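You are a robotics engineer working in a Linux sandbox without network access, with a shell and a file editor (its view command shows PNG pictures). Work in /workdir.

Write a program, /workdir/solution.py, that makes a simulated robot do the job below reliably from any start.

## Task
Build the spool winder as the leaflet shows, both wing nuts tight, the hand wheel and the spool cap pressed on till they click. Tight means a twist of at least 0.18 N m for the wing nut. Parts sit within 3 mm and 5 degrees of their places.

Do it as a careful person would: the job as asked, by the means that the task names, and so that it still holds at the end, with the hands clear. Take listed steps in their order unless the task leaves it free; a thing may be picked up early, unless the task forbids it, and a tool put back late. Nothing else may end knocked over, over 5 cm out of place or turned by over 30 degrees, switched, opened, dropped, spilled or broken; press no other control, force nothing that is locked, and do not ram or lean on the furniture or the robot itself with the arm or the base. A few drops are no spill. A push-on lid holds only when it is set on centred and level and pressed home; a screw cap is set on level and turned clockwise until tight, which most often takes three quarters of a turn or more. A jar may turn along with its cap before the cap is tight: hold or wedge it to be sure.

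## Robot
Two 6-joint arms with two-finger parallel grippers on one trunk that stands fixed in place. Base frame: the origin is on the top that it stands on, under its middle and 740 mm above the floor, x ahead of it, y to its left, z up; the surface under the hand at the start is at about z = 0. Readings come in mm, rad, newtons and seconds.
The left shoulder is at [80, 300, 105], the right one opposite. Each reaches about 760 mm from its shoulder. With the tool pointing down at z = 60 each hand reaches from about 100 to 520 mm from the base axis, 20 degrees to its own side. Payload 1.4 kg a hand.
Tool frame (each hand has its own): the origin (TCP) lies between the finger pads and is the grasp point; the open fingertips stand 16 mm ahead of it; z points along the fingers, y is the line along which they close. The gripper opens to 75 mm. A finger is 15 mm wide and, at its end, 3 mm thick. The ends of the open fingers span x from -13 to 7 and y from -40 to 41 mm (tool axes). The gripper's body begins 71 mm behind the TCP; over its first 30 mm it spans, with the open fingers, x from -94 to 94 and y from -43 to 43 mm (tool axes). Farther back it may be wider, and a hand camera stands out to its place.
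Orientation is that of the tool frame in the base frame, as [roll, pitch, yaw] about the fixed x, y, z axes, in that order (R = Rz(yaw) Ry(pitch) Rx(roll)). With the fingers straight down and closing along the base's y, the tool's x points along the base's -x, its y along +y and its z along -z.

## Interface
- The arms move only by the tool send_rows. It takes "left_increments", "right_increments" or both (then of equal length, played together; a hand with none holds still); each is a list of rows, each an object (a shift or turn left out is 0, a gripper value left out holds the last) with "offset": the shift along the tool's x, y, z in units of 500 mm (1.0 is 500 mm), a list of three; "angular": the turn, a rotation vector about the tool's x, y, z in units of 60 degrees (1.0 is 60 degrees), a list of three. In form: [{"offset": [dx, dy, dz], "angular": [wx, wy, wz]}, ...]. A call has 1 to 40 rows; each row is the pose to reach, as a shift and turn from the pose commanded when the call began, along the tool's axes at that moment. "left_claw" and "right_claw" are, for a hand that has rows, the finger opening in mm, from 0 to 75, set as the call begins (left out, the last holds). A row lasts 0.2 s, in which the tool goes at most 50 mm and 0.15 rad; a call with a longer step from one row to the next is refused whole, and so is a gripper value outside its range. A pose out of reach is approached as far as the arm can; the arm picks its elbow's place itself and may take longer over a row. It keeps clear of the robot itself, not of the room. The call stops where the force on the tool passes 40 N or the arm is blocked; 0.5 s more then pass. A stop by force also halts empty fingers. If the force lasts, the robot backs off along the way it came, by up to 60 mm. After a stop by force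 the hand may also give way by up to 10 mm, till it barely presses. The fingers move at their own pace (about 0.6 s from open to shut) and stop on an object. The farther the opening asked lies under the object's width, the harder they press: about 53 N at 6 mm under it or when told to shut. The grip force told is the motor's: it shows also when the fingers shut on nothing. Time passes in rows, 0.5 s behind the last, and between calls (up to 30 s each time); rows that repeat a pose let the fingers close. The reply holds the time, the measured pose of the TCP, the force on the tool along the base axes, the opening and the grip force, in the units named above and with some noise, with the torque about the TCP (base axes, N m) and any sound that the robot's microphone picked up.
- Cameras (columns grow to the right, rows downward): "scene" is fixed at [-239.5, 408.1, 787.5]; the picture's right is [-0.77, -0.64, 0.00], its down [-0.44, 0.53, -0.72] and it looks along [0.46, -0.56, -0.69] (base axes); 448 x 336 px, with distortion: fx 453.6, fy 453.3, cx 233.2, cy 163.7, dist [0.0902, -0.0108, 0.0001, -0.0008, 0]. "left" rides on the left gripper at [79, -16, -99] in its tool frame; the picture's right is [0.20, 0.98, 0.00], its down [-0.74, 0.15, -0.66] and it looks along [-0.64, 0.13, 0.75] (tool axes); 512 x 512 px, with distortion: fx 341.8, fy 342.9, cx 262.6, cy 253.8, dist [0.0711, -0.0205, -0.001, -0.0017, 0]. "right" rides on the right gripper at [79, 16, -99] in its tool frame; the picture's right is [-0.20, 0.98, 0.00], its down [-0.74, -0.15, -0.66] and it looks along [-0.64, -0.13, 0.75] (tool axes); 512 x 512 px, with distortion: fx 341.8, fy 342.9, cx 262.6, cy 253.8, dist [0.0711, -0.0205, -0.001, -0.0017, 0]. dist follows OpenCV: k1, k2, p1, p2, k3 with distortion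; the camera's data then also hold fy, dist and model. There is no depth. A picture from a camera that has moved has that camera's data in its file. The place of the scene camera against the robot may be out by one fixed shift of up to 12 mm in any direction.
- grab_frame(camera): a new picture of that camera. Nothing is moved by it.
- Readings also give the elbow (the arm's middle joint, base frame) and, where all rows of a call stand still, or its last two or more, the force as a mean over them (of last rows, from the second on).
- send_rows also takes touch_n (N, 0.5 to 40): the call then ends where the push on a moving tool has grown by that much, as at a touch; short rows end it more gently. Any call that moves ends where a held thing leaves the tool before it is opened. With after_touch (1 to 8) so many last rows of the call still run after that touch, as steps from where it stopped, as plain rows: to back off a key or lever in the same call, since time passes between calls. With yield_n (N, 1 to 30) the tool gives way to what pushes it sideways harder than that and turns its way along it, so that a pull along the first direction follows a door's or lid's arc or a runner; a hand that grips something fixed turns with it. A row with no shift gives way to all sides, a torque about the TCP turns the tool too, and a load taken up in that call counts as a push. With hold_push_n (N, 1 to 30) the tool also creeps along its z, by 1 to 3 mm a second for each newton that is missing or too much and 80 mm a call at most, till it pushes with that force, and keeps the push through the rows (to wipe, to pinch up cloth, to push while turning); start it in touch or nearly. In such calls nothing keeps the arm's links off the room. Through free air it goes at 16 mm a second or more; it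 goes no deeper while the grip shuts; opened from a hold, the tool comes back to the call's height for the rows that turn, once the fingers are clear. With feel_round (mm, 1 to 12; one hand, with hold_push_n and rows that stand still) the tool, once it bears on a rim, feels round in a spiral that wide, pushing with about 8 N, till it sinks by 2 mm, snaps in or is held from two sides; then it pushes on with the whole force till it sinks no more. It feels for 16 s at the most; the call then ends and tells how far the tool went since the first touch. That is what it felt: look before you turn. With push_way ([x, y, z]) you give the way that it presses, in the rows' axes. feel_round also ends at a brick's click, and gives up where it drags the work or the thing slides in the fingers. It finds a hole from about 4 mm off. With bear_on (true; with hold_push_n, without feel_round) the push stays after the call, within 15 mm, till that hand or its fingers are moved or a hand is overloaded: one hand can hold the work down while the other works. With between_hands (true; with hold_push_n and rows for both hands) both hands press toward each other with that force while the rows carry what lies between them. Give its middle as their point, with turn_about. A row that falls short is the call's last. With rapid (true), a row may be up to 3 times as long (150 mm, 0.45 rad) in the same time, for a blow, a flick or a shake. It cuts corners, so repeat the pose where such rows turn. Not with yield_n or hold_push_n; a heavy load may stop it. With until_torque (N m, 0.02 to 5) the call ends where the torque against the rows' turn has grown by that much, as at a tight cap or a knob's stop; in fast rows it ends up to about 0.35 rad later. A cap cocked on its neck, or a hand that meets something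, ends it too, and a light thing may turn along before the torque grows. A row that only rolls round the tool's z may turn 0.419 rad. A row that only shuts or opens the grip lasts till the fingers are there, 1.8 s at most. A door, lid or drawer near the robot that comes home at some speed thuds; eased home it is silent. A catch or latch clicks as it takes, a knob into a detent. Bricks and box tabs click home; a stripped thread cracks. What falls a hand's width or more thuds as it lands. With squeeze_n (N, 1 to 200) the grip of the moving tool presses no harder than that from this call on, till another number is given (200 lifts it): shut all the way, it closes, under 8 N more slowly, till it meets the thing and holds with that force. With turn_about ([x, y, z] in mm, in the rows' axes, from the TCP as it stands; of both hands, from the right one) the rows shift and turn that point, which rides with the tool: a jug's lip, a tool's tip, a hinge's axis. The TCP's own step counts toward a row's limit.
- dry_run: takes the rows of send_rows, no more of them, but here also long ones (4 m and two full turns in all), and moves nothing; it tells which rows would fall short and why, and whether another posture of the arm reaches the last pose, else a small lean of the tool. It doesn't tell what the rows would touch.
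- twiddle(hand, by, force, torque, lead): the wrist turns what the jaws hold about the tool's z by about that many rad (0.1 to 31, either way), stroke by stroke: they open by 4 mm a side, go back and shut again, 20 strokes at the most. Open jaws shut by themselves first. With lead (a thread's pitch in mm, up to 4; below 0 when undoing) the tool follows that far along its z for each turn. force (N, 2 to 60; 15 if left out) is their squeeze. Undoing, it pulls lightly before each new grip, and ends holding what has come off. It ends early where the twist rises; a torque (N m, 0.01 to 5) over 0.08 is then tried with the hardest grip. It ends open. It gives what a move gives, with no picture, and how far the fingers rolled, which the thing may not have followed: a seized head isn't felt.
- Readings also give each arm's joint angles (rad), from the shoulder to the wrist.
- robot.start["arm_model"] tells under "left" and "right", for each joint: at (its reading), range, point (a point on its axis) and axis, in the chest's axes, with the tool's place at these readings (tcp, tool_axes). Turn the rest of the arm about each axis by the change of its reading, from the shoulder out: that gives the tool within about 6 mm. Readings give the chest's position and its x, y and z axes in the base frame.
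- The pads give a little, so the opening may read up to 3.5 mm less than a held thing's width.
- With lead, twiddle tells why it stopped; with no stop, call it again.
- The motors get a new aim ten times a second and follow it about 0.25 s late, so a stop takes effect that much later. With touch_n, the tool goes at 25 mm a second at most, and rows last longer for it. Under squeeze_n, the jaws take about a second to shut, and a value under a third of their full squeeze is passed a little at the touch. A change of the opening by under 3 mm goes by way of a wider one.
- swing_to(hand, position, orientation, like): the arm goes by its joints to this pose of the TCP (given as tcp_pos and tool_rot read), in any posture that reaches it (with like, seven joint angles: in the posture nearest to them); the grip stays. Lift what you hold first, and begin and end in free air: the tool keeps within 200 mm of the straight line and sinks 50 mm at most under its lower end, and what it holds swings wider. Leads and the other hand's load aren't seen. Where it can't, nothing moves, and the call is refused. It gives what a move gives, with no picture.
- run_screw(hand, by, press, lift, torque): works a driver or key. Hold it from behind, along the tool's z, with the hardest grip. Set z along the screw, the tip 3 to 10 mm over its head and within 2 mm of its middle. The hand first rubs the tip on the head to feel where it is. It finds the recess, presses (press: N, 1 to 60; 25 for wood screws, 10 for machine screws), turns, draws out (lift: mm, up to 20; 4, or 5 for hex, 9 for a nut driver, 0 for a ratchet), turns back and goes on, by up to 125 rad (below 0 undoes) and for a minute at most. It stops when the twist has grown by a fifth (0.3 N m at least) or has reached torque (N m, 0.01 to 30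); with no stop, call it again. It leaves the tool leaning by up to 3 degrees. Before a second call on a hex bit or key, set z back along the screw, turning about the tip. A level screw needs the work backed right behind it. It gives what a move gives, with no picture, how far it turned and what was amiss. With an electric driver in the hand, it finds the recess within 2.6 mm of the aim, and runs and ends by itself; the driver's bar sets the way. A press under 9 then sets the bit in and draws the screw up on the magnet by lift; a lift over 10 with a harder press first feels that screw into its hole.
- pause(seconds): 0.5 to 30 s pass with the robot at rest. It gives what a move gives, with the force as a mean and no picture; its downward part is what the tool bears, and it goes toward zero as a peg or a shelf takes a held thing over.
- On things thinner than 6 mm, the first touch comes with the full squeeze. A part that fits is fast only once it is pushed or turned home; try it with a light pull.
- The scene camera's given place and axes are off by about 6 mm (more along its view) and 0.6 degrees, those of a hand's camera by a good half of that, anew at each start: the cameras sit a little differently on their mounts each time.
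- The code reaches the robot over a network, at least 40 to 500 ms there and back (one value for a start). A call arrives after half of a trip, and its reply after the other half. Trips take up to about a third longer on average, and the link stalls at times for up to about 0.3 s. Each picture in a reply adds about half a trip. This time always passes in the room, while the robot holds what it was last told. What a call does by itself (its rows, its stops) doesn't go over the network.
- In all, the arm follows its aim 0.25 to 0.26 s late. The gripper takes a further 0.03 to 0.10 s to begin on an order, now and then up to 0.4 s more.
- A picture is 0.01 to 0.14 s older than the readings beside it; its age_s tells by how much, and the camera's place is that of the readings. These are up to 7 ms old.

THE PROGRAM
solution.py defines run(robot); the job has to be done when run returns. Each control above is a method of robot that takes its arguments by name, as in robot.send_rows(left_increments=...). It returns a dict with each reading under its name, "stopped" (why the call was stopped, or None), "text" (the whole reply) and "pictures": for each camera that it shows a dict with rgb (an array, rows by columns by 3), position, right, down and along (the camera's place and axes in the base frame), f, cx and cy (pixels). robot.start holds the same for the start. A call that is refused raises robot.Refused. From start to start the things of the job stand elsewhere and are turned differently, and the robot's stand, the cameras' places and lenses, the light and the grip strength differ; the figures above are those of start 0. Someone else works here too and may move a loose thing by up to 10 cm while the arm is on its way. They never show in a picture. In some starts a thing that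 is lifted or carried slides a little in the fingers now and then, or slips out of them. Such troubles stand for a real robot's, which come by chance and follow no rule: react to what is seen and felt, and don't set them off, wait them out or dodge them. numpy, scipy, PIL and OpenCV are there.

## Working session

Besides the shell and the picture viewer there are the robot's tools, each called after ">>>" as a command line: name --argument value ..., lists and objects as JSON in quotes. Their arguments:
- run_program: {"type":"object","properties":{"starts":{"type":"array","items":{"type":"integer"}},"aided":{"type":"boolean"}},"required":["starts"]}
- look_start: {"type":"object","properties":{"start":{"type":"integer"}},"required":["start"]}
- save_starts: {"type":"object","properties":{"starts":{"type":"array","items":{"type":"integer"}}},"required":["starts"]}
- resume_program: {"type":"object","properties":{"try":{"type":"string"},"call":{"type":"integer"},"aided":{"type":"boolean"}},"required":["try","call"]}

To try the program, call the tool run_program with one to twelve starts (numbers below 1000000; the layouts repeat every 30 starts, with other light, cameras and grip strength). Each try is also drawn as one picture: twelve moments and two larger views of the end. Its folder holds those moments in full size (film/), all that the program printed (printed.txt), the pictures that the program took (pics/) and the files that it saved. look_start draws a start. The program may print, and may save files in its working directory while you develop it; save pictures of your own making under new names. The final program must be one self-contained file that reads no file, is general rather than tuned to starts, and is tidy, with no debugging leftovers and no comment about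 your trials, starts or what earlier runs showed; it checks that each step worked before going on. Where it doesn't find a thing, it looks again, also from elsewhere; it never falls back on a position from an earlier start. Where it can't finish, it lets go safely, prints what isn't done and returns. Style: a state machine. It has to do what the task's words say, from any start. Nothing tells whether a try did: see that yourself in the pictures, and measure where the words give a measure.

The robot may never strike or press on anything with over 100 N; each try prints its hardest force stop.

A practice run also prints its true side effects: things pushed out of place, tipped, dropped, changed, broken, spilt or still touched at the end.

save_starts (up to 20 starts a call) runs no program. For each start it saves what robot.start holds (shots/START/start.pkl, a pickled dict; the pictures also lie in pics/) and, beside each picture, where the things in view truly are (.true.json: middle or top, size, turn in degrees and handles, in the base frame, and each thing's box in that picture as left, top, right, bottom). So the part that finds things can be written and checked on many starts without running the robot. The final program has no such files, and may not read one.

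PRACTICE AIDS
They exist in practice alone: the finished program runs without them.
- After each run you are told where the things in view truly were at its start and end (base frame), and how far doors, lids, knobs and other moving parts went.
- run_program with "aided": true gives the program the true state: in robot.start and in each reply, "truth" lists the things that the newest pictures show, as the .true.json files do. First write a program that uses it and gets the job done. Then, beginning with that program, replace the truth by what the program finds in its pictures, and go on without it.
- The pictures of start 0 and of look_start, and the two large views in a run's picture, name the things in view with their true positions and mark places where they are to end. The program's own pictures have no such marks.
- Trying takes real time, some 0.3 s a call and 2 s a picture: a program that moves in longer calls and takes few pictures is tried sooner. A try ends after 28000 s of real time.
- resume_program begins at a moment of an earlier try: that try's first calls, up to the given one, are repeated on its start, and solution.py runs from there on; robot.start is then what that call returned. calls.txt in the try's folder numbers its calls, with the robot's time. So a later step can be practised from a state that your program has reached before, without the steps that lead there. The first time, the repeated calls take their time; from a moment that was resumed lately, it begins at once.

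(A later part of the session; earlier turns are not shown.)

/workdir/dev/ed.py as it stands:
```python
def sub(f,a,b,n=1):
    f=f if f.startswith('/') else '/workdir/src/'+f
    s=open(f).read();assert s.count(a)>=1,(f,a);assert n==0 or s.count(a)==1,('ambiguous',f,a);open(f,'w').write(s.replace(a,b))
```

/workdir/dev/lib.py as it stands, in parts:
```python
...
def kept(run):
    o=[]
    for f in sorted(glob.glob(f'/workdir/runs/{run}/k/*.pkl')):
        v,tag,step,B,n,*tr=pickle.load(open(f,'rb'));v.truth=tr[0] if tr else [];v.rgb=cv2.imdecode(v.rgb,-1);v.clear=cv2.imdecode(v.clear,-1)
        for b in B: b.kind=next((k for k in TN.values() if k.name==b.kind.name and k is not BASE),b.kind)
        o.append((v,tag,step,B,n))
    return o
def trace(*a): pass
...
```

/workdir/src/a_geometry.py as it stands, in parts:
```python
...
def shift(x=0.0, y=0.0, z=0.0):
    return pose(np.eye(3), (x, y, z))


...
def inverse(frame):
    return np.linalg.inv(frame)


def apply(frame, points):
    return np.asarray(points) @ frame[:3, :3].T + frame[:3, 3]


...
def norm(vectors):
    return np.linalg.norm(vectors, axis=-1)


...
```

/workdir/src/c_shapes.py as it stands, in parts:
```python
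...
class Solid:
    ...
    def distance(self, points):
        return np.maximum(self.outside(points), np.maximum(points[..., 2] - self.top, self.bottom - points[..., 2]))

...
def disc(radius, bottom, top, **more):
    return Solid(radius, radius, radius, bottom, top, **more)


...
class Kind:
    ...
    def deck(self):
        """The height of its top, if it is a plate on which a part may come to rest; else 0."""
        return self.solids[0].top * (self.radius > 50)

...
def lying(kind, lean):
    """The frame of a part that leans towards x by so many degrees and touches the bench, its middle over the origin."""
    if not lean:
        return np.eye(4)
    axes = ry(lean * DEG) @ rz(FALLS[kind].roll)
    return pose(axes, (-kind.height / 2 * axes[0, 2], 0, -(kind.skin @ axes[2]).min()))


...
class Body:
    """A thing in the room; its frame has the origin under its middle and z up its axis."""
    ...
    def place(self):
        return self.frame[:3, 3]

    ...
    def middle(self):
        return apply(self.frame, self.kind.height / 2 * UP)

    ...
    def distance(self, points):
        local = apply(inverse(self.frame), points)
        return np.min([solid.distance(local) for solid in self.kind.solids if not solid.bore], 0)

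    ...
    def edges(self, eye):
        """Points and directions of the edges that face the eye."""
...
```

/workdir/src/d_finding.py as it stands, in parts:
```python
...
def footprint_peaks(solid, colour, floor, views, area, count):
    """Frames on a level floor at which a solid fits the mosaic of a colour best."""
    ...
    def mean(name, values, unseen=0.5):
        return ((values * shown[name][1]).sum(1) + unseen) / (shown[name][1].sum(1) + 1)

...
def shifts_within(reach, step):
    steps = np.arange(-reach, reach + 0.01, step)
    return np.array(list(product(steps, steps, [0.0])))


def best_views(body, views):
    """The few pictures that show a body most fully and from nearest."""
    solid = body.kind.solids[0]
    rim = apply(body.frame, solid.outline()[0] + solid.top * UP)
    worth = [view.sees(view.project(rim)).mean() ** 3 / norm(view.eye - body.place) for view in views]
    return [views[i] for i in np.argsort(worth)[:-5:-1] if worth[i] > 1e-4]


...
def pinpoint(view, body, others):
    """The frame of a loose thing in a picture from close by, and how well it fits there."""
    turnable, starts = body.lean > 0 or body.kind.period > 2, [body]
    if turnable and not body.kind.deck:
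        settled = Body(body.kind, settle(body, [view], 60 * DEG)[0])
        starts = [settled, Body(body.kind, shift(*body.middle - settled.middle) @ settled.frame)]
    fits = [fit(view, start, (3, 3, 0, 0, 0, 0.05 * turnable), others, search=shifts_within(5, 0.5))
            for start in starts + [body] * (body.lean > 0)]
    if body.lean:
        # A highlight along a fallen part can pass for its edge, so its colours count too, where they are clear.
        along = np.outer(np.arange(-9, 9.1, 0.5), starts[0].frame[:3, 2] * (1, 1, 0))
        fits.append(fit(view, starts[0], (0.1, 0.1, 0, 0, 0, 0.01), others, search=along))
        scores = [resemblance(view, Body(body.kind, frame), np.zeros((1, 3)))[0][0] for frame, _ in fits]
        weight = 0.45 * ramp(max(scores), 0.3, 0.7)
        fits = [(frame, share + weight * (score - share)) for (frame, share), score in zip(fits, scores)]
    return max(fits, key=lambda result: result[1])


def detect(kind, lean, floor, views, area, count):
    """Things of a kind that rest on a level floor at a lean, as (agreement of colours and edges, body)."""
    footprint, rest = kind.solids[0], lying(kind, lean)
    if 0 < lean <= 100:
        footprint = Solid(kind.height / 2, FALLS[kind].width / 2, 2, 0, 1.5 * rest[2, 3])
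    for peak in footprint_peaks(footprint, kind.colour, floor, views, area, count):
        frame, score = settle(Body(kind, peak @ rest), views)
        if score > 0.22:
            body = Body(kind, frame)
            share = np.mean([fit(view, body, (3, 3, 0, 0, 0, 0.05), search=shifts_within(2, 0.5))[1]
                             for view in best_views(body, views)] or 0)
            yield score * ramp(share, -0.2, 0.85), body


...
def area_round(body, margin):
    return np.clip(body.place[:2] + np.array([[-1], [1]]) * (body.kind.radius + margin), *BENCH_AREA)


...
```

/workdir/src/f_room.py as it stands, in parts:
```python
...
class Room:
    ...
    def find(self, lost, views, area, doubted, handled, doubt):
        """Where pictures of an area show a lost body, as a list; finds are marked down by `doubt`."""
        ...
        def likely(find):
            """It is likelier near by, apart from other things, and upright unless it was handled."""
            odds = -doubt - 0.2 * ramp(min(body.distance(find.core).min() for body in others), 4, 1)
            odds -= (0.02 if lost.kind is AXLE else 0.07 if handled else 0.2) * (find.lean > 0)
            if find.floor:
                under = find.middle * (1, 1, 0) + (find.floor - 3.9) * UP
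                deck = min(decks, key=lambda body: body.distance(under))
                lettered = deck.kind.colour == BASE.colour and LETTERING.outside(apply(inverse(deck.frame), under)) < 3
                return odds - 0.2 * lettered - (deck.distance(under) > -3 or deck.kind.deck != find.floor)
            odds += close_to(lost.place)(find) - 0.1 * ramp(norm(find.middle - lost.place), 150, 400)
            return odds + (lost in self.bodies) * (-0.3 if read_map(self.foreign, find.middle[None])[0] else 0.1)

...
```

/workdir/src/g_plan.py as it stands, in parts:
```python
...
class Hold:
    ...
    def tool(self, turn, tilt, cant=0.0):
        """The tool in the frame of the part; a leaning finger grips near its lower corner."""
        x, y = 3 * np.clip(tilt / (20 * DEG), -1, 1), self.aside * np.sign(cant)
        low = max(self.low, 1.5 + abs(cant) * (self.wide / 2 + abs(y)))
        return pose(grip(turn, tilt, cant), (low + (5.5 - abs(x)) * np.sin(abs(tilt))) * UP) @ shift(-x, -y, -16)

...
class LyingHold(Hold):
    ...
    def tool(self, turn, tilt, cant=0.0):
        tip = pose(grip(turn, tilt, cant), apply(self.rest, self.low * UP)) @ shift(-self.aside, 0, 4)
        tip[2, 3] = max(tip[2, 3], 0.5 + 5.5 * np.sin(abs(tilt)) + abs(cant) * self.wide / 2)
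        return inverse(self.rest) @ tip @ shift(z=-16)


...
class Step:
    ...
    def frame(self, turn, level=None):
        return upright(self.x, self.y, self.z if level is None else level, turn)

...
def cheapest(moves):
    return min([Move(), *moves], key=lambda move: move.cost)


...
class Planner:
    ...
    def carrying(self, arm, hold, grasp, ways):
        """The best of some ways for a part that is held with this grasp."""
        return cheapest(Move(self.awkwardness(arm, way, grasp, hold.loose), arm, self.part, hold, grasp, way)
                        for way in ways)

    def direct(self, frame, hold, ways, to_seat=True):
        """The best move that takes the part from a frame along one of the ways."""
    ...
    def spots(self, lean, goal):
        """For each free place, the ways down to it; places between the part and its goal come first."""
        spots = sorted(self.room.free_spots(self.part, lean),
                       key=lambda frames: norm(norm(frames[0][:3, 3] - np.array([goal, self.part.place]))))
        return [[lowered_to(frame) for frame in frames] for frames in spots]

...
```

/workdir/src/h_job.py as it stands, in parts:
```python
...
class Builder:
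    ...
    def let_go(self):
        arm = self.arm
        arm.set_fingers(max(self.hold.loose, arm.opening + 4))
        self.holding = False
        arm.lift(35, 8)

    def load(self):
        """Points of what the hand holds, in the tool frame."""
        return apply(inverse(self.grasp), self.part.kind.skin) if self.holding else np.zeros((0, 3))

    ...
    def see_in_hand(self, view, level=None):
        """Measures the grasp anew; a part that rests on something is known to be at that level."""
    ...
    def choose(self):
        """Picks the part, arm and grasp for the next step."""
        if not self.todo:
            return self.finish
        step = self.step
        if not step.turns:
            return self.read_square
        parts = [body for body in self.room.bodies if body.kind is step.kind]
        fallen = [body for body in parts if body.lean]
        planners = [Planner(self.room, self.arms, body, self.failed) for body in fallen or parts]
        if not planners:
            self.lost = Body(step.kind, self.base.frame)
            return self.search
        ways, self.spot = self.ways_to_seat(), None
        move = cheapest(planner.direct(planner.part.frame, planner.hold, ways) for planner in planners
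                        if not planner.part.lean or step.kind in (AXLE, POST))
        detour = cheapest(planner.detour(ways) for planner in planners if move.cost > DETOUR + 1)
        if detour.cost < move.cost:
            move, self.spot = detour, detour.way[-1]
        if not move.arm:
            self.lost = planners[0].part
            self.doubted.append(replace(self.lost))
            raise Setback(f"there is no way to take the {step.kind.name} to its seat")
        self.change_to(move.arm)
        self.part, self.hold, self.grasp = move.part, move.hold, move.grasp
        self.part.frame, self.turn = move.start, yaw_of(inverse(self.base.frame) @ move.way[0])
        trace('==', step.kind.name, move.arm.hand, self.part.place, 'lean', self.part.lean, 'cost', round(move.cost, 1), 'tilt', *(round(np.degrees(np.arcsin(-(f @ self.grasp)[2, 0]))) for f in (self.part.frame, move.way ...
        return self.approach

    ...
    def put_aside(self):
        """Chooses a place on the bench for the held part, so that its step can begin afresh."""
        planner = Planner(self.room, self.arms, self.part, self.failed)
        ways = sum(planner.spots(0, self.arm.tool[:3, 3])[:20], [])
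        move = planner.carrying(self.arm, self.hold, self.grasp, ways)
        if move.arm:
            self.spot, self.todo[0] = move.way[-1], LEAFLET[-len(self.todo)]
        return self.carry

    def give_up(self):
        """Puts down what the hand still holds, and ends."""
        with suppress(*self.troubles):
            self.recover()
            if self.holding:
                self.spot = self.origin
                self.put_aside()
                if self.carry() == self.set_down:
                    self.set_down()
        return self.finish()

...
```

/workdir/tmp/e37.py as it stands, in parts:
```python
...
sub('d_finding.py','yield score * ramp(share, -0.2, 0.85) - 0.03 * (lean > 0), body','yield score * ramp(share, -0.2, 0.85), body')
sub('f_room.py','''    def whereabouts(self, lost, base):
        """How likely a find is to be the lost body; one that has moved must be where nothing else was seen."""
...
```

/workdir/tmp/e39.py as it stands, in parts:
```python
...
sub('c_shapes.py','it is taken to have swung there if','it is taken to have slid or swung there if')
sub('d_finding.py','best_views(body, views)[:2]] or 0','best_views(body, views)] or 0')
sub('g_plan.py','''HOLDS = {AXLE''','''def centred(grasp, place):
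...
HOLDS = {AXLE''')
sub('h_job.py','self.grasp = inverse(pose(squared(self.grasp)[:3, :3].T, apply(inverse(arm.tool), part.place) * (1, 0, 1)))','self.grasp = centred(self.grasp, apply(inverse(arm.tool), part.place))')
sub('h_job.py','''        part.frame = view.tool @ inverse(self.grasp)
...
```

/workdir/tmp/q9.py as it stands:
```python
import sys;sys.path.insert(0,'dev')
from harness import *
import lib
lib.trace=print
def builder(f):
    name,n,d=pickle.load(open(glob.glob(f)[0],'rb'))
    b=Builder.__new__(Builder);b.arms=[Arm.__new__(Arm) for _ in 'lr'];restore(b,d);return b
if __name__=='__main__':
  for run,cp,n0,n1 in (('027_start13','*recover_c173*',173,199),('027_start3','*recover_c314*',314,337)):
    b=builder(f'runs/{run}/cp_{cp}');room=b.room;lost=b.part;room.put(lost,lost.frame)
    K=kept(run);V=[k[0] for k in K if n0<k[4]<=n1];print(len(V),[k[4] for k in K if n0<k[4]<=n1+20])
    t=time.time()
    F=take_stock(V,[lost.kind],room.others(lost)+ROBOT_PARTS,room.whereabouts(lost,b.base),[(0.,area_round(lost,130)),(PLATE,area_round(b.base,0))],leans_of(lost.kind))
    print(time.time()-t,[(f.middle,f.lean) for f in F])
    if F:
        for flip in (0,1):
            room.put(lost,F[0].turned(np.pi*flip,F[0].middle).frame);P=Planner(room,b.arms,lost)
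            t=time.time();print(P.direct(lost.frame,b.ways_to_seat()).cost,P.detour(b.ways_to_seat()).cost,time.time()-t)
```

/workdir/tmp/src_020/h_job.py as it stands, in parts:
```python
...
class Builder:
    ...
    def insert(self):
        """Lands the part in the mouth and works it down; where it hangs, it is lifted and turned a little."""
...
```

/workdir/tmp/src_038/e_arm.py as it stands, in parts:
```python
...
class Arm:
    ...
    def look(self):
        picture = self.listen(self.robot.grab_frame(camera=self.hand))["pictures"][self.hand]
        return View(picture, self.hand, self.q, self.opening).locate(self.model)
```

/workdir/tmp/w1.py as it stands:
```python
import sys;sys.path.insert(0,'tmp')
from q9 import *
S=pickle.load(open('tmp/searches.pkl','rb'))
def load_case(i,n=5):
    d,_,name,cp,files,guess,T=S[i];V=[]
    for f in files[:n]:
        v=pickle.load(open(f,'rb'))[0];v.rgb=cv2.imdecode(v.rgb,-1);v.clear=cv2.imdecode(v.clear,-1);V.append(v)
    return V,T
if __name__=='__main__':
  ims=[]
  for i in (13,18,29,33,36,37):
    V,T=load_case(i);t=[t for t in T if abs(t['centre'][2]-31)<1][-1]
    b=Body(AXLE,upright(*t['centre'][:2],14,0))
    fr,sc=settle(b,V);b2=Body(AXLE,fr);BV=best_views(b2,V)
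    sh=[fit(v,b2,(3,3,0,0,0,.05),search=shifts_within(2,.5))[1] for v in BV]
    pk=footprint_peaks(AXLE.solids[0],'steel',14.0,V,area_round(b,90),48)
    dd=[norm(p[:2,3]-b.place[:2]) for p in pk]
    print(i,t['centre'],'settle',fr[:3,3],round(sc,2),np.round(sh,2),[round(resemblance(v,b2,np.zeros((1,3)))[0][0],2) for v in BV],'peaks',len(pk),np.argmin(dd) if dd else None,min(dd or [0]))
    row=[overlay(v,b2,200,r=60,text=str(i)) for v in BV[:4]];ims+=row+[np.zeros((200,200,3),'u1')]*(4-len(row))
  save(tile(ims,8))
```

```bash
cd /workdir && for f in runs/03[2-9]_start*/out.txt; do awk -v F=$(basename $(dirname $f)) '/ == /{e=$4" "$5; match($0,/tilt -?[0-9]+ -?[0-9]+/); t=substr($0,RSTART,RLENGTH)} /in hand/{h=$0; sub(/.*in hand/,"",h)} /TRUE/{match($0,/tilt [0-9]+/); tt=substr($0,RSTART,RLENGTH)} /set down/{s=$0; sub(/.*set down/,"",s); print F,e,t,"|",h,"| true",tt,"|",s}' $f; done | tr -s ' ' | cut -c1-190
```

```text
032_start13 axle right tilt 45 -44 | [ 0.46 -0.06 -0.01] [ 0. -0.02 -0. ] 0.6 | true tilt 179 | [-1.6 0.55 0.57] [1.0, -0.3, 0.0]
033_start37 bridge left tilt 18 18 | [-0.52 -0.12 0.57] [ 0.02 0.05 -0.02] 0.98 | true tilt 0 | [-0.94 -0.12 0.41] [1.1, 0.8, -1.0]
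033_start37 wing nut tilt 10 10 | [ 1.55 -0.22 0.01] [ 0.01 -0.01 -0. ] 0.51 | true tilt 0 | [-0.11 0.23 0.18] [1.0, 0.4, 0.3]
033_start48 wing nut tilt 10 10 | [-0.31 0.05 0.04] [ 0. 0.01 -0. ] 0.75 | true tilt 0 | [-0.1 0.89 1.15] [0.3, -0.5, 1.1]
033_start52 spool right tilt 33 33 | [ 0.51 -0.18 0.01] [-0.02 -0.08 -0. ] 0.8 | true tilt 1 | [-0.6 0.41 -1.21] [0.7, -0.1, -0.5]
033_start55 wing nut tilt 10 10 | [ 1.31 -0.29 -0.05] [-0. -0.02 -0. ] 0.66 | true tilt 0 | [ 0.66 -1.46 0.23] [1.3, -1.5, 0.0]
033_start56 collar right tilt 33 33 | [ 4.29 -0.2 0.55] [-0.02 -0.02 -0. ] 0.92 | true tilt 1 | [-1.38 0.36 -1.35] [-1.0, 0.7, -0.4]
033_start57 wing nut tilt 0 0 | [ 0.83 0.07 -0.03] [0. 0. 0.] 0.82 | true tilt 0 | [ 0.08 0.62 -0.37] [-0.1, 1.0, 0.7]
033_start58 pillar left tilt -10 -10 | [ 0.4 -0. 0.02] [-0. -0.14 -0. ] 0.85 | true tilt 0 | [-0.41 0.77 -0.06] [0.6, -0.8, 1.3]
033_start58 wing nut tilt 0 0 | [0.82 0.14 0.02] [-0. -0.03 0. ] 0.68 | true tilt 1 | [ 0.3 0.83 -0.5 ] [-0.9, 0.3, 0.8]
033_start58 collar right tilt 26 26 | [ 0.46 -0.23 -0.08] [ 0.01 -0.16 -0. ] 0.84 | true tilt 1 | [ 0.38 0.56 -0.67] [1.7, 0.1, 0.4]
034_start5 pillar left tilt 10 10 | [ 0.48 0.04 -0.01] [-0. 0.03 0. ] 0.69 | true tilt 0 | [-0.16 0.54 0.09] [-0.7, -0.4, -0.7]
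036_start56 collar right tilt 33 33 | [1.84 0.11 0.18] [ 0.04 -0.04 0. ] 0.96 | true tilt 0 | [ 1.31 -0.08 -0.35] [0.6, -0.9, 0.5]
036_start60 pillar left tilt 10 10 | [ 1.14 -0.14 -0.02] [ 0.02 -0.03 -0. ] 0.75 | true tilt 0 | [-0.28 0.61 0.08] [-0.4, 0.4, 0.4]
036_start60 wing nut tilt 26 26 | [ 0.58 -0.16 0.04] [-0. -0.02 -0. ] 0.67 | true tilt 0 | [0.04 0.1 1.04] [-0.5, 0.3, 0.0]
036_start62 wing nut tilt 10 10 | [ 0.56 -0.18 -0.02] [ 0. -0.03 -0. ] 0.72 | true tilt 0 | [-0.85 -0.33 0.43] [1.1, -0.6, 1.5]
036_start63 wing nut tilt 46 46 | [-0.54 -0.01 -0.01] [-0. -0. 0.] 0.81 | true tilt 0 | [-0.01 0.32 -0.8 ] [0.2, 1.4, 0.4]
036_start65 pillar left tilt 10 10 | [ 1.06 -0.17 -0.11] [ 0.01 -0.11 -0. ] 0.75 | true tilt 1 | [ 0.7 -1.08 0.11] [0.4, -0.5, -0.5]
036_start66 spool cap tilt -17 -17 | [-0.42 -0.08 0.11] [ 0. -0.07 0. ] 0.63 | true tilt 0 | [-0.59 1.11 2.77] [0.3, -1.0, 3.0]
036_start68 wing nut tilt 18 18 | [ 1.4 -0.12 0.01] [-0. 0. -0.] 0.82 | true tilt 0 | [ 0.24 -0. 0.24] [1.1, -1.6, 0.8]
036_start69 spindle gear tilt 10 10 | [ 0.14 -0.09 0.11] [ 0.01 -0.04 -0. ] 0.94 | true tilt 0 | [-1.16 0.95 0.24] [0.7, -0.9, 1.1]
036_start69 pillar left tilt 10 10 | [ 0.36 0.09 -0. ] [-0. 0.03 0. ] 0.71 | true tilt 0 | [0.01 0.6 0.16] [0.3, 0.1, -0.7]
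036_start69 wing nut tilt 10 10 | [ 1.67 -0.24 0.02] [ 0. -0.02 -0. ] 0.74 | true tilt 0 | [-0.58 0.79 -0.09] [-0.1, -0.7, -1.2]
036_start73 spool cap tilt 46 46 | [ 0.73 -0.18 0.14] [ 0.01 0.09 -0. ] 1.0 | true tilt 0 | [-1.47 -0.2 -2.09] [0.4, -0.2, 0.0]
038_start101 axle right tilt 10 10 | [ 0.52 -0.13 0.04] [-0. -0.02 -0. ] 0.5 | true tilt 89 | [-0.32 -0.56 -0.54] [1.0, 1.5, 1.9]
038_start101 axle right tilt 0 0 | [ 0.23 0.17 -0.11] [0. 0.03 0. ] 0.67 | true tilt 90 | [ 0.4 -0.51 0.02] [-0.1, -0.9, -0.6]
038_start101 axle left tilt 46 -44 | [-1.44 0.05 -0.03] [-0.01 0.05 -0. ] 0.75 | true tilt 179 | [-2.88 0.83 -3.45] [0.3, -0.9, 0.2]
038_start101 crank gear tilt 0 0 | [ 0.77 0.27 -0.12] [ 0.03 -0.01 -0. ] 0.76 | true tilt 131 | [-0.27 0.1 -0.3 ] [0.1, -0.1, 1.2]
038_start101 crank gear tilt 40 -41 | [-0.23 0.54 -0.31] [ 0. 0.1 -0. ] 0.48 | true tilt 51 | [-0.72 0.35 0.05] [-1.1, -0.1, -1.1]
038_start105 axle right tilt -17 -17 | [-1.45 -0.11 -0.12] [ 0. 0.04 -0. ] 0.66 | true tilt 90 | [0.97 1.12 0.52] [0.5, -0.7, 0.3]
038_start105 axle right tilt 10 10 | [ 0.52 0.19 -0.13] [0. 0.08 0. ] 1.0 | true tilt 91 | [-0.39 0.33 0. ] [-0.1, 0.0, 0.4]
038_start105 axle right tilt 46 -44 | [-0.52 -0.25 0.04] [0.02 0. 0. ] 1.0 | true tilt 1 | [-1.17 -0.49 -1.8 ] [-0.3, -0.4, -0.8]
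038_start112 axle right tilt 0 0 | [-0.91 -0.04 0.02] [ 0. -0.06 -0. ] 0.73 | true tilt 90 | [-1. -0.06 0.07] [-0.8, -0.6, 0.6]
038_start112 axle right tilt 0 0 | [-0.76 0.09 -0.05] [ 0. 0.05 -0. ] 0.63 | true tilt 90 | [-0.83 0.33 0.09] [-0.7, 0.9, -0.6]
038_start112 axle right tilt 10 10 | [ 1. -0. -0.08] [-0. 0.09 -0. ] 0.69 | true tilt 90 | [ 0.42 0.09 -0.34] [-0.5, 0.3, -0.2]
038_start112 axle right tilt 10 10 | [-0.01 0.01 -0.05] [0. 0.04 0. ] 0.6 | true tilt 90 | [-0.56 0.08 0.09] [0.9, -0.1, -0.5]
038_start112 axle right tilt 46 -44 | [-4.34 0.17 1.91] [-0.01 8.88 -0. ] 1.0 | true tilt 178 | [-0.75 1.97 1.47] [-1.1, 0.4, 1.1]
038_start112 axle right tilt 10 10 | [ 0.8 0.11 -0.03] [0. 0.06 0. ] 0.5 | true tilt 91 | [-1.02 0.92 -0.22] [-0.7, -0.3, 0.0]
038_start112 axle right tilt 0 0 | [1.91 0.08 0.02] [ 0. -0.07 -0. ] 0.79 | true tilt 90 | [-0.7 0.51 -0.14] [1.0, 0.0, 0.6]
038_start112 axle right tilt 10 10 | [-4.21 0.04 -0.04] [0. 0.07 0. ] 0.75 | true tilt 90 | [-1.57 0.56 -0.51] [0.0, -0.5, 0.7]
038_start112 axle right tilt -24 -24 | [ 1.82 -0.11 -0.06] [0. 0.01 0. ] 0.53 | true tilt 90 | [-1.59 0.91 -0.96] [0.8, -0.8, 0.4]
038_start112 axle right tilt -17 -17 | [-0.24 -0.5 -5.33] [-0.01 -0.54 0. ] 0.96 | true tilt 90 | [-1.01 0.83 -1.43] [-0.8, 0.8, -0.4]
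038_start112 axle right tilt 46 -44 | [ 4.82 -0.13 -3.93] [ 0.01 -10.26 -0. ] 0.71 | true tilt 178 | [ 1.1 0.32 10.23] [-1.3, -1.7, 7.1]
038_start112 axle right tilt 0 0 | [ 0.03 0.14 -0.92] [ 0. 1.5 -0. ] 1.0 | true tilt 90 | [-0.46 0.73 -0.53] [-0.3, 0.3, 0.1]
038_start112 axle right tilt -10 -10 | [ 1.72 -0.21 0. ] [ 0. -0. 0.] 0.8 | true tilt 90 | [-1.31 0.62 -0.12] [-0.6, -0.2, 0.5]
038_start112 axle right tilt -17 -17 | [ 0. 0.14 -0.01] [-0. -0. -0.] 0.74 | true tilt 89 | [-0.93 1.11 -0.02] [0.5, -1.1, -0.3]
038_start112 axle right tilt 46 -44 | [-2.23 0.08 0.26] [-0.01 4.58 -0. ] 0.73 | true tilt 1 | [-0.97 0.88 -0.01] [0.4, -1.7, 0.3]
038_start118 spindle gear tilt -29 55 | [ 5.13 0.45 -0.28] [-0.01 0.09 0. ] 0.7 | true tilt 14 | [-0.38 -0.45 -2.13] [-0.4, -0.9, 0.3]
038_start118 pillar left tilt -10 -10 | [-0.04 -0.06 0.04] [-0.01 -0.14 -0. ] 0.88 | true tilt 0 | [-0.85 0.52 -0.15] [-0.8, -0.8, 1.6]
038_start91 small idler tilt 18 18 | [0.21 0.1 0.18] [-0. 3.86 -0. ] 1.0 | true tilt 180 | [-1.64 0.93 0.59] [-0.9, -0.2, 0.1]
038_start91 small idler tilt 10 10 | [ 0.03 -0.09 -0.05] [ 0. 0.04 -0. ] 1.0 | true tilt 180 | [-0.26 -0.62 -0.43] [-0.1, 0.2, -0.3]
038_start91 small idler tilt 10 10 | [-0.49 -0.03 1.14] [ 0. -6.14 -0. ] 0.85 | true tilt 180 | [0.46 1.27 1.63] [-0.1, -1.1, 2.4]
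038_start91 small idler tilt 0 0 | [ 0.13 -0.09 0.01] [-0. 0.01 -0. ] 0.75 | true tilt 179 | [-0.31 0.03 0.04] [1.7, -2.7, 0.4]
038_start91 small idler tilt 33 33 | [-0.73 0.12 0.08] [-0.01 0.03 -0. ] 0.76 | true tilt 180 | [ 0.3 0.04 -0.84] [0.6, 0.1, 0.4]
038_start91 small idler tilt -17 -17 | [0.03 0.01 0.04] [-0. -0.01 -0. ] 0.9 | true tilt 180 | [ 0.16 -2.18 0.07] [-0.8, -0.5, 0.9]
038_start91 small idler tilt -10 -10 | [ 0.07 0.14 -0.01] [-0. 0. 0.] 0.65 | true tilt 161 | [ 0.3 -1.46 0.7 ] [0.3, 1.0, 2.8]
038_start91 small idler tilt 0 0 | [-0.01 -0.12 0.01] [ 0. 0.01 -0. ] 0.9 | true tilt 179 | [ 0.64 -0.79 -0.05] [0.4, 0.4, 1.1]
038_start91 small idler tilt 0 0 | [-0.68 0.02 0.01] [ 0. 0.02 -0. ] 0.9 | true tilt 179 | [-0.86 -1.09 -0.34] [1.1, 1.7, 0.8]
038_start91 small idler tilt -29 -29 | [ 0.09 -0.65 0.07] [ 0.02 0. -0. ] 0.55 | true tilt 165 | [-1.23 -0.37 1.23] [0.1, -0.5, 1.4]
038_start91 small idler tilt 10 10 | [-0.5 -0.02 0.83] [ 0. -13.64 -0. ] 0.95 | true tilt 180 | [ 0.42 -0.92 2.04] [-0.7, 0.6, 0.5]
038_start91 small idler tilt 10 10 | [ 2.09 -0.32 -0.05] [ 0.01 0. -0. ] 0.55 | true tilt 166 | [-0.14 0.23 1.29] [-0.4, -1.1, 0.9]
038_start92 axle right tilt 10 10 | [0.26 0.1 0.02] [ 0. -0.16 0. ] 0.71 | true tilt 90 | [-1.81 -1.98 0.33] [-1.7, -0.7, 1.6]
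038_start92 axle left tilt 46 -44 | [-0.41 -0.09 -5.57] [-0.01 1.17 0. ] 1.0 | true tilt 178 | [ 0.52 1.12 -0.41] [-0.2, 1.0, -0.5]
038_start92 pillar left tilt 40 -38 | [-4.5 -0.13 0.01] [0. 0.01 0. ] 0.4 | true tilt 92 | [ 0.82 -1.04 -0.54] [1.4, 0.7, -1.0]
038_start92 pillar right tilt 40 -38 | [-0.38 0.11 -0.1 ] [0. 0.01 0. ] 0.89 | true tilt 11 | [-0.14 1.02 -0.79] [-1.6, 1.0, -0.8]
038_start92 wing nut tilt 10 10 | [-0.06 0.14 -0.03] [ 0. -0.01 -0. ] 0.8 | true tilt 0 | [ 0.94 -0.5 0.71] [0.8, -0.7, -0.9]
038_start92 guide roller tilt 0 0 | [-0.53 0.16 0.03] [-0. 0.07 -0. ] 0.57 | true tilt 179 | [-0.39 1.51 -0.28] [0.4, -0.1, 1.1]
038_start97 axle left tilt 45 -44 | [ 0.58 -0.06 -0. ] [ 0. 0.02 -0. ] 0.6 | true tilt 177 | [-0.74 0.72 -0.78] [0.9, 0.1, 1.0]
038_start97 wing nut tilt 10 10 | [ 0.96 -0.25 0.01] [-0. -0.03 -0. ] 0.52 | true tilt 0 | [0.03 0.45 0.04] [-0.1, -0.7, 1.6]
038_start97 wing nut tilt -10 -10 | [ 0.06 0.22 -0.05] [-0. 0.01 0. ] 0.54 | true tilt 15 | [-0.94 -0.93 0.48] [1.4, 1.0, 0.0]
039_start125 axle right tilt 10 10 | [ 0.78 0.11 -0.05] [0. 0.08 0. ] 0.47 | true tilt 91 | [ 0.18 0.53 -0.13] [-0.1, -0.2, 0.7]
039_start125 axle right tilt 46 -44 | [ 0.46 -0.02 0. ] [ 0. -0. -0.] 0.67 | true tilt 179 | [ 0.93 -0.83 5.36] [-0.4, -0.1, 1.2]
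039_start125 axle right tilt 46 -44 | [-0.11 0.19 0. ] [-0.01 0.01 -0. ] 0.7 | true tilt 21 | [-0.27 -0.96 0.73] [-0.3, 0.7, -0.3]
039_start125 axle left tilt 46 -44 | [ 2.22 0.13 -5.53] [-0.01 -4.99 0. ] 0.78 | true tilt 0 | [ 0.28 -0.18 -1.16] [0.6, 0.8, -0.5]
039_start126 axle right tilt 10 10 | [-0.47 -0.08 0.01] [-0.01 0. 0. ] 0.43 | true tilt 91 | [-0.46 -0.04 -0.18] [0.3, -0.7, 0.0]
039_start126 axle right tilt 46 -44 | [-4.46 0.29 1.53] [-0.02 9.29 -0. ] 1.0 | true tilt 178 | [0.32 2.16 3.63] [0.4, 0.0, 2.2]
039_start126 axle right tilt 46 -44 | [ 1.11 0.01 -0.01] [-0. -0.01 0. ] 0.67 | true tilt 1 | [0.05 1.58 1.73] [-0.2, 0.2, 0.6]
039_start128 axle right tilt 46 -44 | [ 4.76 -0.04 0.55] [ 0. -10.15 -0. ] 0.67 | true tilt 1 | [ 0.24 2.28 13.07] [-2.5, 1.8, 8.5]
039_start128 axle left tilt 46 -44 | [0.07 0.08 0. ] [-0. -0.01 -0. ] 0.62 | true tilt 9 | [-0.26 -0.27 4.55] [-0.6, 0.0, 3.3]
039_start128 axle left tilt -36 54 | [1.65 0.22 0.41] [ 0.01 -0.02 0. ] 0.86 | true tilt 1 | [-0.51 -0.22 -1.4 ] [-0.5, 1.4, -1.0]
039_start129 axle right tilt 18 18 | [-3.9 -0.08 0.05] [ 0.01 0. -0. ] 0.36 | true tilt 90 | [-2.93 0.53 0.03] [-0.7, 0.3, 1.9]
039_start129 axle right tilt 46 -44 | [ 2.15 -0. -5.06] [ 0. -4.27 -0. ] 0.88 | true tilt 1 | [-0.19 -0.75 -2.37] [-0.5, 0.7, -1.2]
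039_start129 axle right tilt 10 10 | [ 1.69 0.08 -0.08] [-0. 0.1 -0. ] 0.63 | true tilt 90 | [-0.31 0.86 -0.16] [1.1, -0.2, 1.7]
039_start129 axle right tilt 46 -44 | [ 2.17 -0.02 -5.44] [ 0.01 -4.65 -0. ] 1.0 | true tilt 1 | [-0.6 0.58 -2.44] [-0.2, 0.5, -0.7]
039_start130 axle left tilt 46 -44 | [ 2.2 0.01 -2.63] [ 0. -4.57 -0. ] 0.89 | true tilt 1 | [-0.3 -1.19 0.13] [-0.4, -2.0, 1.2]
039_start130 axle right tilt 25 25 | [ 0.89 -0.04 -0.03] [-0. -0.02 -0. ] 0.81 | true tilt 90 | [-1.63 -1.36 0.11] [-0.8, -0.2, 0.9]
039_start130 axle right tilt 46 -44 | [-0.4 -0.22 0.02] [ 0.01 -0.01 0. ] 0.55 | true tilt 1 | [-1.74 -0.05 -0.2 ] [-0.1, -0.7, 0.0]
039_start132 axle left tilt 46 -44 | [-0.46 -0.23 -0.04] [0. 0.05 0. ] 0.89 | true tilt 179 | [-0.98 -1.55 1.59] [1.1, -0.1, 0.8]
039_start132 axle right tilt 46 -44 | [-0.51 0.17 -0.01] [-0.01 0.03 -0. ] 0.78 | true tilt 2 | [ 0.48 -1.11 0.14] [0.0, 0.2, 0.7]
039_start132 axle right tilt 46 -44 | [-0.02 0.21 -0.02] [-0.01 0.04 0. ] 0.82 | true tilt 1 | [-0.39 -0.88 -0.98] [1.0, -0.5, 0.4]
039_start136 axle left tilt 46 -44 | [0.93 0.04 0. ] [-0. 0.01 0. ] 0.67 | true tilt 1 | [ 0.14 -1.87 2.66] [1.6, 0.8, 0.0]
039_start136 axle right tilt -35 54 | [-0.48 0.1 0.45] [-0. 0.01 -0. ] 0.84 | true tilt 1 | [-0.27 0.92 -0.35] [-0.6, -0.1, -0.7]
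039_start137 axle right tilt 40 -50 | [ 0.47 0.16 -0.13] [0. 0.04 0. ] 1.0 | true tilt 90 | [ 0.56 0.62 -0.44] [0.5, 0.2, 0.2]
039_start143 axle right tilt 46 -44 | [ 6.91 -0.07 -4.26] [ 0. -14.54 -0. ] 0.75 | true tilt 179 | [ 1.84 -2.77 17.52] [-1.3, -2.7, 6.9]
039_start143 axle right tilt 10 10 | [1.22 0.03 0.02] [-0. 0.08 -0. ] 0.8 | true tilt 91 | [-0.73 0.31 0.08] [1.2, 0.2, 0.3]
039_start143 axle right tilt 46 -44 | [-0.91 0.18 -0.03] [-0. 0.06 -0. ] 0.82 | true tilt 1 | [-0.16 1.61 -0.73] [0.7, 0.3, 0.5]
039_start143 axle right tilt 46 -44 | [-0.65 0.12 -0.02] [-0. 0.03 -0. ] 0.67 | true tilt 179 | [0.01 1.47 0.18] [0.4, -0.9, 1.8]
```

```bash
cd /workdir && cp -r src tmp/src_039 && cat > tmp/e1.py <<'EOF'
import sys;sys.path.insert(0,'dev')
from ed import sub
sub('h_job.py','''        arm = self.arm
        self.see_in_hand(arm.look())
        arm.go(shift(z=-0.7) @ self.spot @ self.grasp, 5)
        trace('set down', (arm.tool @ inverse(self.grasp))[:3, 3] - self.spot[:3, 3], arm.reply[arm.hand + '_force'])  # DEV
''','''        self.arm.go(shift(z=-0.7) @ self.spot @ self.grasp, 5)
        trace('set down', (self.arm.tool @ inverse(self.grasp))[:3, 3] - self.spot[:3, 3], self.arm.reply[self.arm.hand + '_force'])  # DEV
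''')
sub('h_job.py','''        move = cheapest(planner.direct(planner.part.frame, planner.hold, ways) for planner in planners
                        if not planner.part.lean or step.kind in (AXLE, POST))
''','''        move = cheapest(planner.direct(planner.part.frame, planner.hold, ways) for planner in planners if not fallen)
''')
sub('h_job.py','''        ways = sum(planner.spots(0, self.arm.tool[:3, 3])[:20], [])
        move = planner.carrying(self.arm, self.hold, self.grasp, ways)
        if move.arm:
            self.spot, self.todo[0] = move.way[-1], LEAFLET[-len(self.todo)]
''','''        ways = sum(planner.spots(Body(self.part.kind, self.origin).lean, self.arm.tool[:3, 3])[:20], [])
        move = planner.carrying(self.arm, self.hold, self.grasp, ways)
        self.spot, self.todo[0] = move.way[-1] if move.arm else self.origin, LEAFLET[-len(self.todo)]
''')
sub('h_job.py','''                self.spot = self.origin
''','')
sub('d_finding.py','''def detect(kind, lean, floor, views, area, count):
    """Things of a kind that rest on a level floor at a lean, as (agreement of colours and edges, body)."""
    footprint, rest = kind.solids[0], lying(kind, lean)
''','''def standing_axles(floor, views, area):
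    """Like detect, for axles on end: their sides mirror the floor, so they are known by bright tops and by edges."""
    for peak in footprint_peaks(disc(4, AXLE.height, AXLE.height), "white", floor, views, area, 24):
        axle = Body(AXLE, peak)
        fits = [fit(view, axle, (3, 3, 0, 0, 0, 0), search=shifts_within(3, 0.5)) for view in best_views(axle, views)]
        if len(fits) > 1:
            places, share = np.array([frame[:3, 3] for frame, _ in fits]), np.mean([share for _, share in fits])
            axle.frame = shift(*np.median(places, 0))
            yield share - 0.05 * np.median(norm(places - axle.place)) + 0.03 * len(fits) - 0.38, axle


def detect(kind, lean, floor, views, area, count):
    """Things of a kind that rest on a level floor at a lean, as (agreement of colours and edges, body)."""
    footprint, rest = kind.solids[0], lying(kind, lean)
    if kind is AXLE and not lean:
        yield from standing_axles(floor, views, area)
''')
sub('f_room.py','''                return odds - 0.2 * lettered - (deck.distance(under) > -3 or deck.kind.deck != find.floor)''',
'''                beside = deck.distance(under) > -3 or deck.kind.deck != find.floor
                return odds - beside - 0.2 * (lettered and find.middle[2] < PLATE + 10)''')
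EOF
python3 tmp/e1.py && cat > tmp/w3.py <<'EOF'
import sys;sys.path.insert(0,'dev')
from lib import *
rng=np.random.default_rng(0);R={}
for run in sys.argv[1:]:
    for v,tag,step,B,n in kept(run):
        if tag!='approach' or B[0].lean or B[0].kind.period>2 or abs(B[0].place[2]-4)<1.5: continue
        b=B[0];f0,s0=fit(v,b,(3,3,0,0,0,0),search=shifts_within(2,.5))
        f1,s1=fit(v,b,(3,3,0,0,0,0),search=shifts_within(9,.5))
        d=norm(f1[:3,3]-f0[:3,3])
        R.setdefault(b.kind.name,[]).append(d>1)
        if d>1 or s0<.5: print(run,n,b.kind.name,round(s0,2),round(s1,2),(f1-f0)[:2,3])
print({k:(sum(x),len(x)) for k,x in R.items()})
EOF
(python3 tmp/w3.py $(cd runs; ls -d 039_start12[568] 039_start143 039_start13[026] 036_start5[67] ) > tmp/o0.txt & python3 tmp/w3.py $(cd runs; ls -d 036_start6[0-9]) > tmp/o1.txt; wait; cat tmp/o0.txt tmp/o1.txt)
```

```text
039_start125 256 axle 0.23 0.38 [-0.58  0.45]
039_start126 614 axle 0.42 0.76 [-5.54  1.99]
039_start128 156 axle 0.3 0.3 [0. 0.]
039_start128 203 axle 0.11 0.13 [5.03 0.74]
039_start143 150 axle 0.21 0.28 [0.41 0.58]
{'crank gear': (np.int64(0), 1), 'small idler': (np.int64(0), 1), 'large idler': (np.int64(0), 1), 'spindle gear': (np.int64(0), 1), 'pillar': (np.int64(0), 2), 'collar': (np.int64(0), 2), 'spool': (np.int64(0), 1), 'spool cap': (np.int64(0), 1), 'guide post': (np.int64(0), 1), 'guide roller': (np.int64(0), 1), 'axle': (np.int64(2), 25)}
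036_start60 297 pillar 0.04 0.04 [0. 0.]
036_start66 221 large idler 0.16 0.14 [-0.83  0.26]
{'crank gear': (np.int64(0), 8), 'small idler': (np.int64(0), 8), 'large idler': (np.int64(0), 9), 'spindle gear': (np.int64(0), 9), 'pillar': (np.int64(0), 20), 'collar': (np.int64(0), 8), 'spool': (np.int64(0), 8), 'spool cap': (np.int64(0), 9), 'guide post': (np.int64(0), 8), 'guide roller': (np.int64(0), 8)}
```

```bash
cd /workdir && python3 - <<'EOF'
import sys;sys.path.insert(0,'dev')
from ed import sub
sub('d_finding.py','''    fits = [fit(view, start, (3, 3, 0, 0, 0, 0.05 * turnable), others, search=shifts_within(5, 0.5))
''','''    fits = [fit(view, start, (3, 3, 0, 0, 0, 0.05 * turnable), others, search=shifts_within(5 if turnable else 9, 0.5))
''')
EOF
(python3 tmp/y3.py 0 13 18 36 2 9 24 > tmp/o0.txt & python3 tmp/y3.py 1 37 34 5 28 31 27 > tmp/o1.txt; wait; sort -n tmp/o0.txt tmp/o1.txt)
```

```text
2 039_start125 239 axle OK  [349. -19.  18.] 90 0.43 rival 0.30 | [350.0, -18.0, 18.0] 90 off 13 40s
5 039_start126 232 axle OK  [ 320. -562.   17.] 0 0.69 rival 0.41 | [321.0, -563.0, 17.0] 0 off 67 34s
9 039_start126 597 axle OK  [ 345. -391.   18.] 90 0.36 rival 0.29 | [346.0, -390.0, 18.0] 90 off 18 41s
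13 039_start128 454 axle OK  [378. -52.  31.] 0 0.47 rival 0.29 | [379.0, -51.0, 31.0] 0 off 36 35s
18 039_start129 434 axle BAD [375. -80.  18.] 90 0.38 rival 0.31 | [190.0, -343.0, 31.0] 0 off 34 15s
24 039_start132 137 axle OK  [384.  37.  18.] 90 0.43 rival 0.24 | [383.0, 37.0, 18.0] 90 off 24 27s
27 039_start132 319 axle OK  [345. -29.  18.] 90 0.51 rival 0.28 | [343.0, -31.0, 18.0] 90 off 8 43s
28 039_start132 559 axle none | [361.0, -61.0, 18.0] 90 off 14 33s
31 039_start136 136 axle OK  [ 340. -151.   18.] 90 0.42 rival 0.30 | [339.0, -153.0, 18.0] 90 off 21 33s
34 039_start136 620 axle OK  [ 353. -293.   31.] 0 0.56 rival 0.41 | [353.0, -294.0, 31.0] 0 off 121 21s
36 039_start139 263 axle OK  [ 254. -171.   31.] 0 0.40 rival 0.29 | [255.0, -172.0, 31.0] 0 off 117 28s
37 039_start140 263 axle none | [276.0, 25.0, 31.0] 0 off 69 37s
```

```bash
cd /workdir && cat > tmp/w4.py <<'EOF'
import sys;sys.path.insert(0,'tmp')
from w1 import *
i=37
d,n,name,cp,files,guess,T=S[i];V,T=load_case(i);b=builder(cp);room=b.room;lost=b.lost
print([(x.kind.name,x.place.round()) for x in room.bodies if norm(x.place[:2]-(276,25))<120],lost.place,lost in room.bodies)
for s,a in standing_axles(14.,V,area_round(b.base,0)):
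    if s>.2: print(s,a.place,b.base.distance(a.middle*(1,1,0)+10.1*UP),apply(inverse(b.base.frame),a.place))
print([t for t in pickle.load(open(files[0],'rb'))[5] if t['name']=='winder base'],b.base.place)
EOF
python3 tmp/w4.py
```

```text
[('base', array([327., -20.,   1.])), ('pillar', array([239.,  78.,   0.])), ('small idler', array([222., -12.,   0.])), ('axle', array([345.,  36.,   5.]))] [345.28  35.76   5.21] True
0.38367316025920906 [275.69  24.39  14.  ] -2.5070520443924096 [-44.6  -51.29  13.02]
[{'name': 'winder base', 'centre': [327.0, -20.0, 23.0], 'size': [230.0, 108.0, 45.0], 'yaw': -90.0, 'tilt': 0, 'foot_top_z': [0.0, 45.0]}] [326.98 -20.21   0.96]
```

```bash
cd /workdir && python3 - <<'EOF'
import sys;sys.path.insert(0,'dev')
from ed import sub
sub('f_room.py','''deck.distance(under) > -3 or''','''deck.distance(under) > (-3 if find.lean else -1) or''')
EOF
cat dev/dropper.py; cat dev/dropaxle.py; cat dev/sum.sh; tail -n1 runs/038_start*/out.txt | grep -v '^$' | paste - - | cut -c1-120
```

```text
import sys; sys.path.insert(0,'/workdir/dev')
import harness,lib
from lib import *
rng=np.random.default_rng(harness.start_no())
due=set(rng.choice(len(LEAFLET),6,replace=False).tolist())
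def hook(b,st):
    n=len(LEAFLET)-len(b.todo)
    if st==b.straddle:
        s=b.step;b.base.kind=joined(b.base.kind,s.kind,s.frame(b.turn,b.level));b.todo.pop(0)
        b.effort,b.misses,b.failed,b.doubted,b.pending,b.handled,b.setbacks=0,0,[],[],None,False,0;return b.choose
    if st==b.carry and n in due and not (b.robot.start['t']>1 and b.setbacks):
        due.remove(n)
        def carry():
            a=b.arm;T=b.over_seat(b.step.mouth+HOVER) if b.spot is None else shift(z=HOVER)@b.spot@b.grasp
            W=[a.aim]+b.room.route(a,T,a.opening,b.load());P=[]
            for p,q in zip(W,W[1:]):
                s=jacobian(a.hand,p)@(q-p);P+=list(np.linspace(p,q,int(max(norm(s[:3])/44,norm(s[3:])/.135))+2)[1:])
            k=int(rng.integers(1,len(P)));a.play(P[:k]);P+=P[-1:]*3
            lib.trace('DROP',b.part.kind.name,k,len(P)-3,(a.tool@inverse(b.grasp))[:3,3])
            a.play(P[k:k+3],**{a.hand+'_claw':min(75.,a.opening+9)});a.set_fingers(0)
            raise Setback('staged drop')
        return carry
    return st
def run(robot): harness.main(robot,hook=hook,limit=75)
import sys; sys.path.insert(0,'/workdir/dev')
import harness,lib
from lib import *
rng=np.random.default_rng(harness.start_no())
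due={0,1,2,3};force=[harness.start_no()%3==0]
def hook(b,st):
    n=len(LEAFLET)-len(b.todo)
    if st==b.straddle:
        s=b.step;b.base.kind=joined(b.base.kind,s.kind,s.frame(b.turn,b.level));b.todo.pop(0)
        b.effort,b.misses,b.failed,b.doubted,b.pending,b.handled,b.setbacks=0,0,[],[],None,False,0;return b.choose
    if st==b.choose and force[0] and any(x.lean and not x.floor for x in b.room.bodies):
        force[0]=False
        def choose():
            old=Planner.direct
            Planner.direct=lambda s,frame,hold,*a,**k: Move() if frame is s.part.frame and hold.width!=34 else old(s,frame,hold,*a,**k)
            lib.trace('DROP forced end hold')
            try: return b.choose()
            finally: Planner.direct=old
        return choose
    if st==b.carry and n in due and not (b.robot.start['t']>1 and b.setbacks):
        due.remove(n)
        def carry():
            a=b.arm;T=b.over_seat(b.step.mouth+HOVER) if b.spot is None else shift(z=HOVER)@b.spot@b.grasp
            W=[a.aim]+b.room.route(a,T,a.opening,b.load());P=[]
            for p,q in zip(W,W[1:]):
                s=jacobian(a.hand,p)@(q-p);P+=list(np.linspace(p,q,int(max(norm(s[:3])/44,norm(s[3:])/.135))+2)[1:])
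            k=int(rng.integers(1,len(P)));a.play(P[:k]);P+=P[-1:]*3
            lib.trace('DROP',b.part.kind.name,k,len(P)-3,(a.tool@inverse(b.grasp))[:3,3])
            a.play(P[k:k+3],**{a.hand+'_claw':min(75.,a.opening+9)});a.set_fingers(0)
            raise Setback('staged drop')
        return carry
    return st
def run(robot): harness.main(robot,hook=hook,limit=42,until=15)
for d in $(ls -d runs/$1_start* | sort -t t -k3n); do echo "## $d $(tail -1 $d/out.txt)"; grep 'SETBACK\|CRASH\|Error\|FERRY\|found \|DROP\|ABORT\|left the tool' $d/out.txt | sed 's/SETBACK//; s/  */ /g' | cut -c1-${2:-110} | head -${3:-14}; done
==> runs/038_start101/out.txt <==	1172  2665 END todo 13 cpu 544 wall 4500
==> runs/038_start103/out.txt <==	 701  1277 END todo 18 cpu 312 wall 2081
==> runs/038_start105/out.txt <==	 381   866 END todo 16 cpu 344 wall 1864
==> runs/038_start108/out.txt <==	1175  2084 END todo 17 cpu 420 wall 3278
==> runs/038_start111/out.txt <==	 725  1546 END todo 17 cpu 310 wall 2265
==> runs/038_start112/out.txt <==	1010  2417 END todo 16 cpu 846 wall 4503
==> runs/038_start118/out.txt <==	 904  1727 END todo 9 cpu 183 wall 2546
==> runs/038_start90/out.txt <==	 390  1358 END todo 18 cpu 753 wall 3041
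==> runs/038_start91/out.txt <==	1031  2621 END todo 9 cpu 488 wall 4504
==> runs/038_start92/out.txt <==	 923  2048 END todo 0 cpu 362 wall 3885
==> runs/038_start94/out.txt <==	 563  1278 END todo 16 cpu 366 wall 2213
==> runs/038_start97/out.txt <==	1160  2019 END todo 0 cpu 225 wall 3733
```

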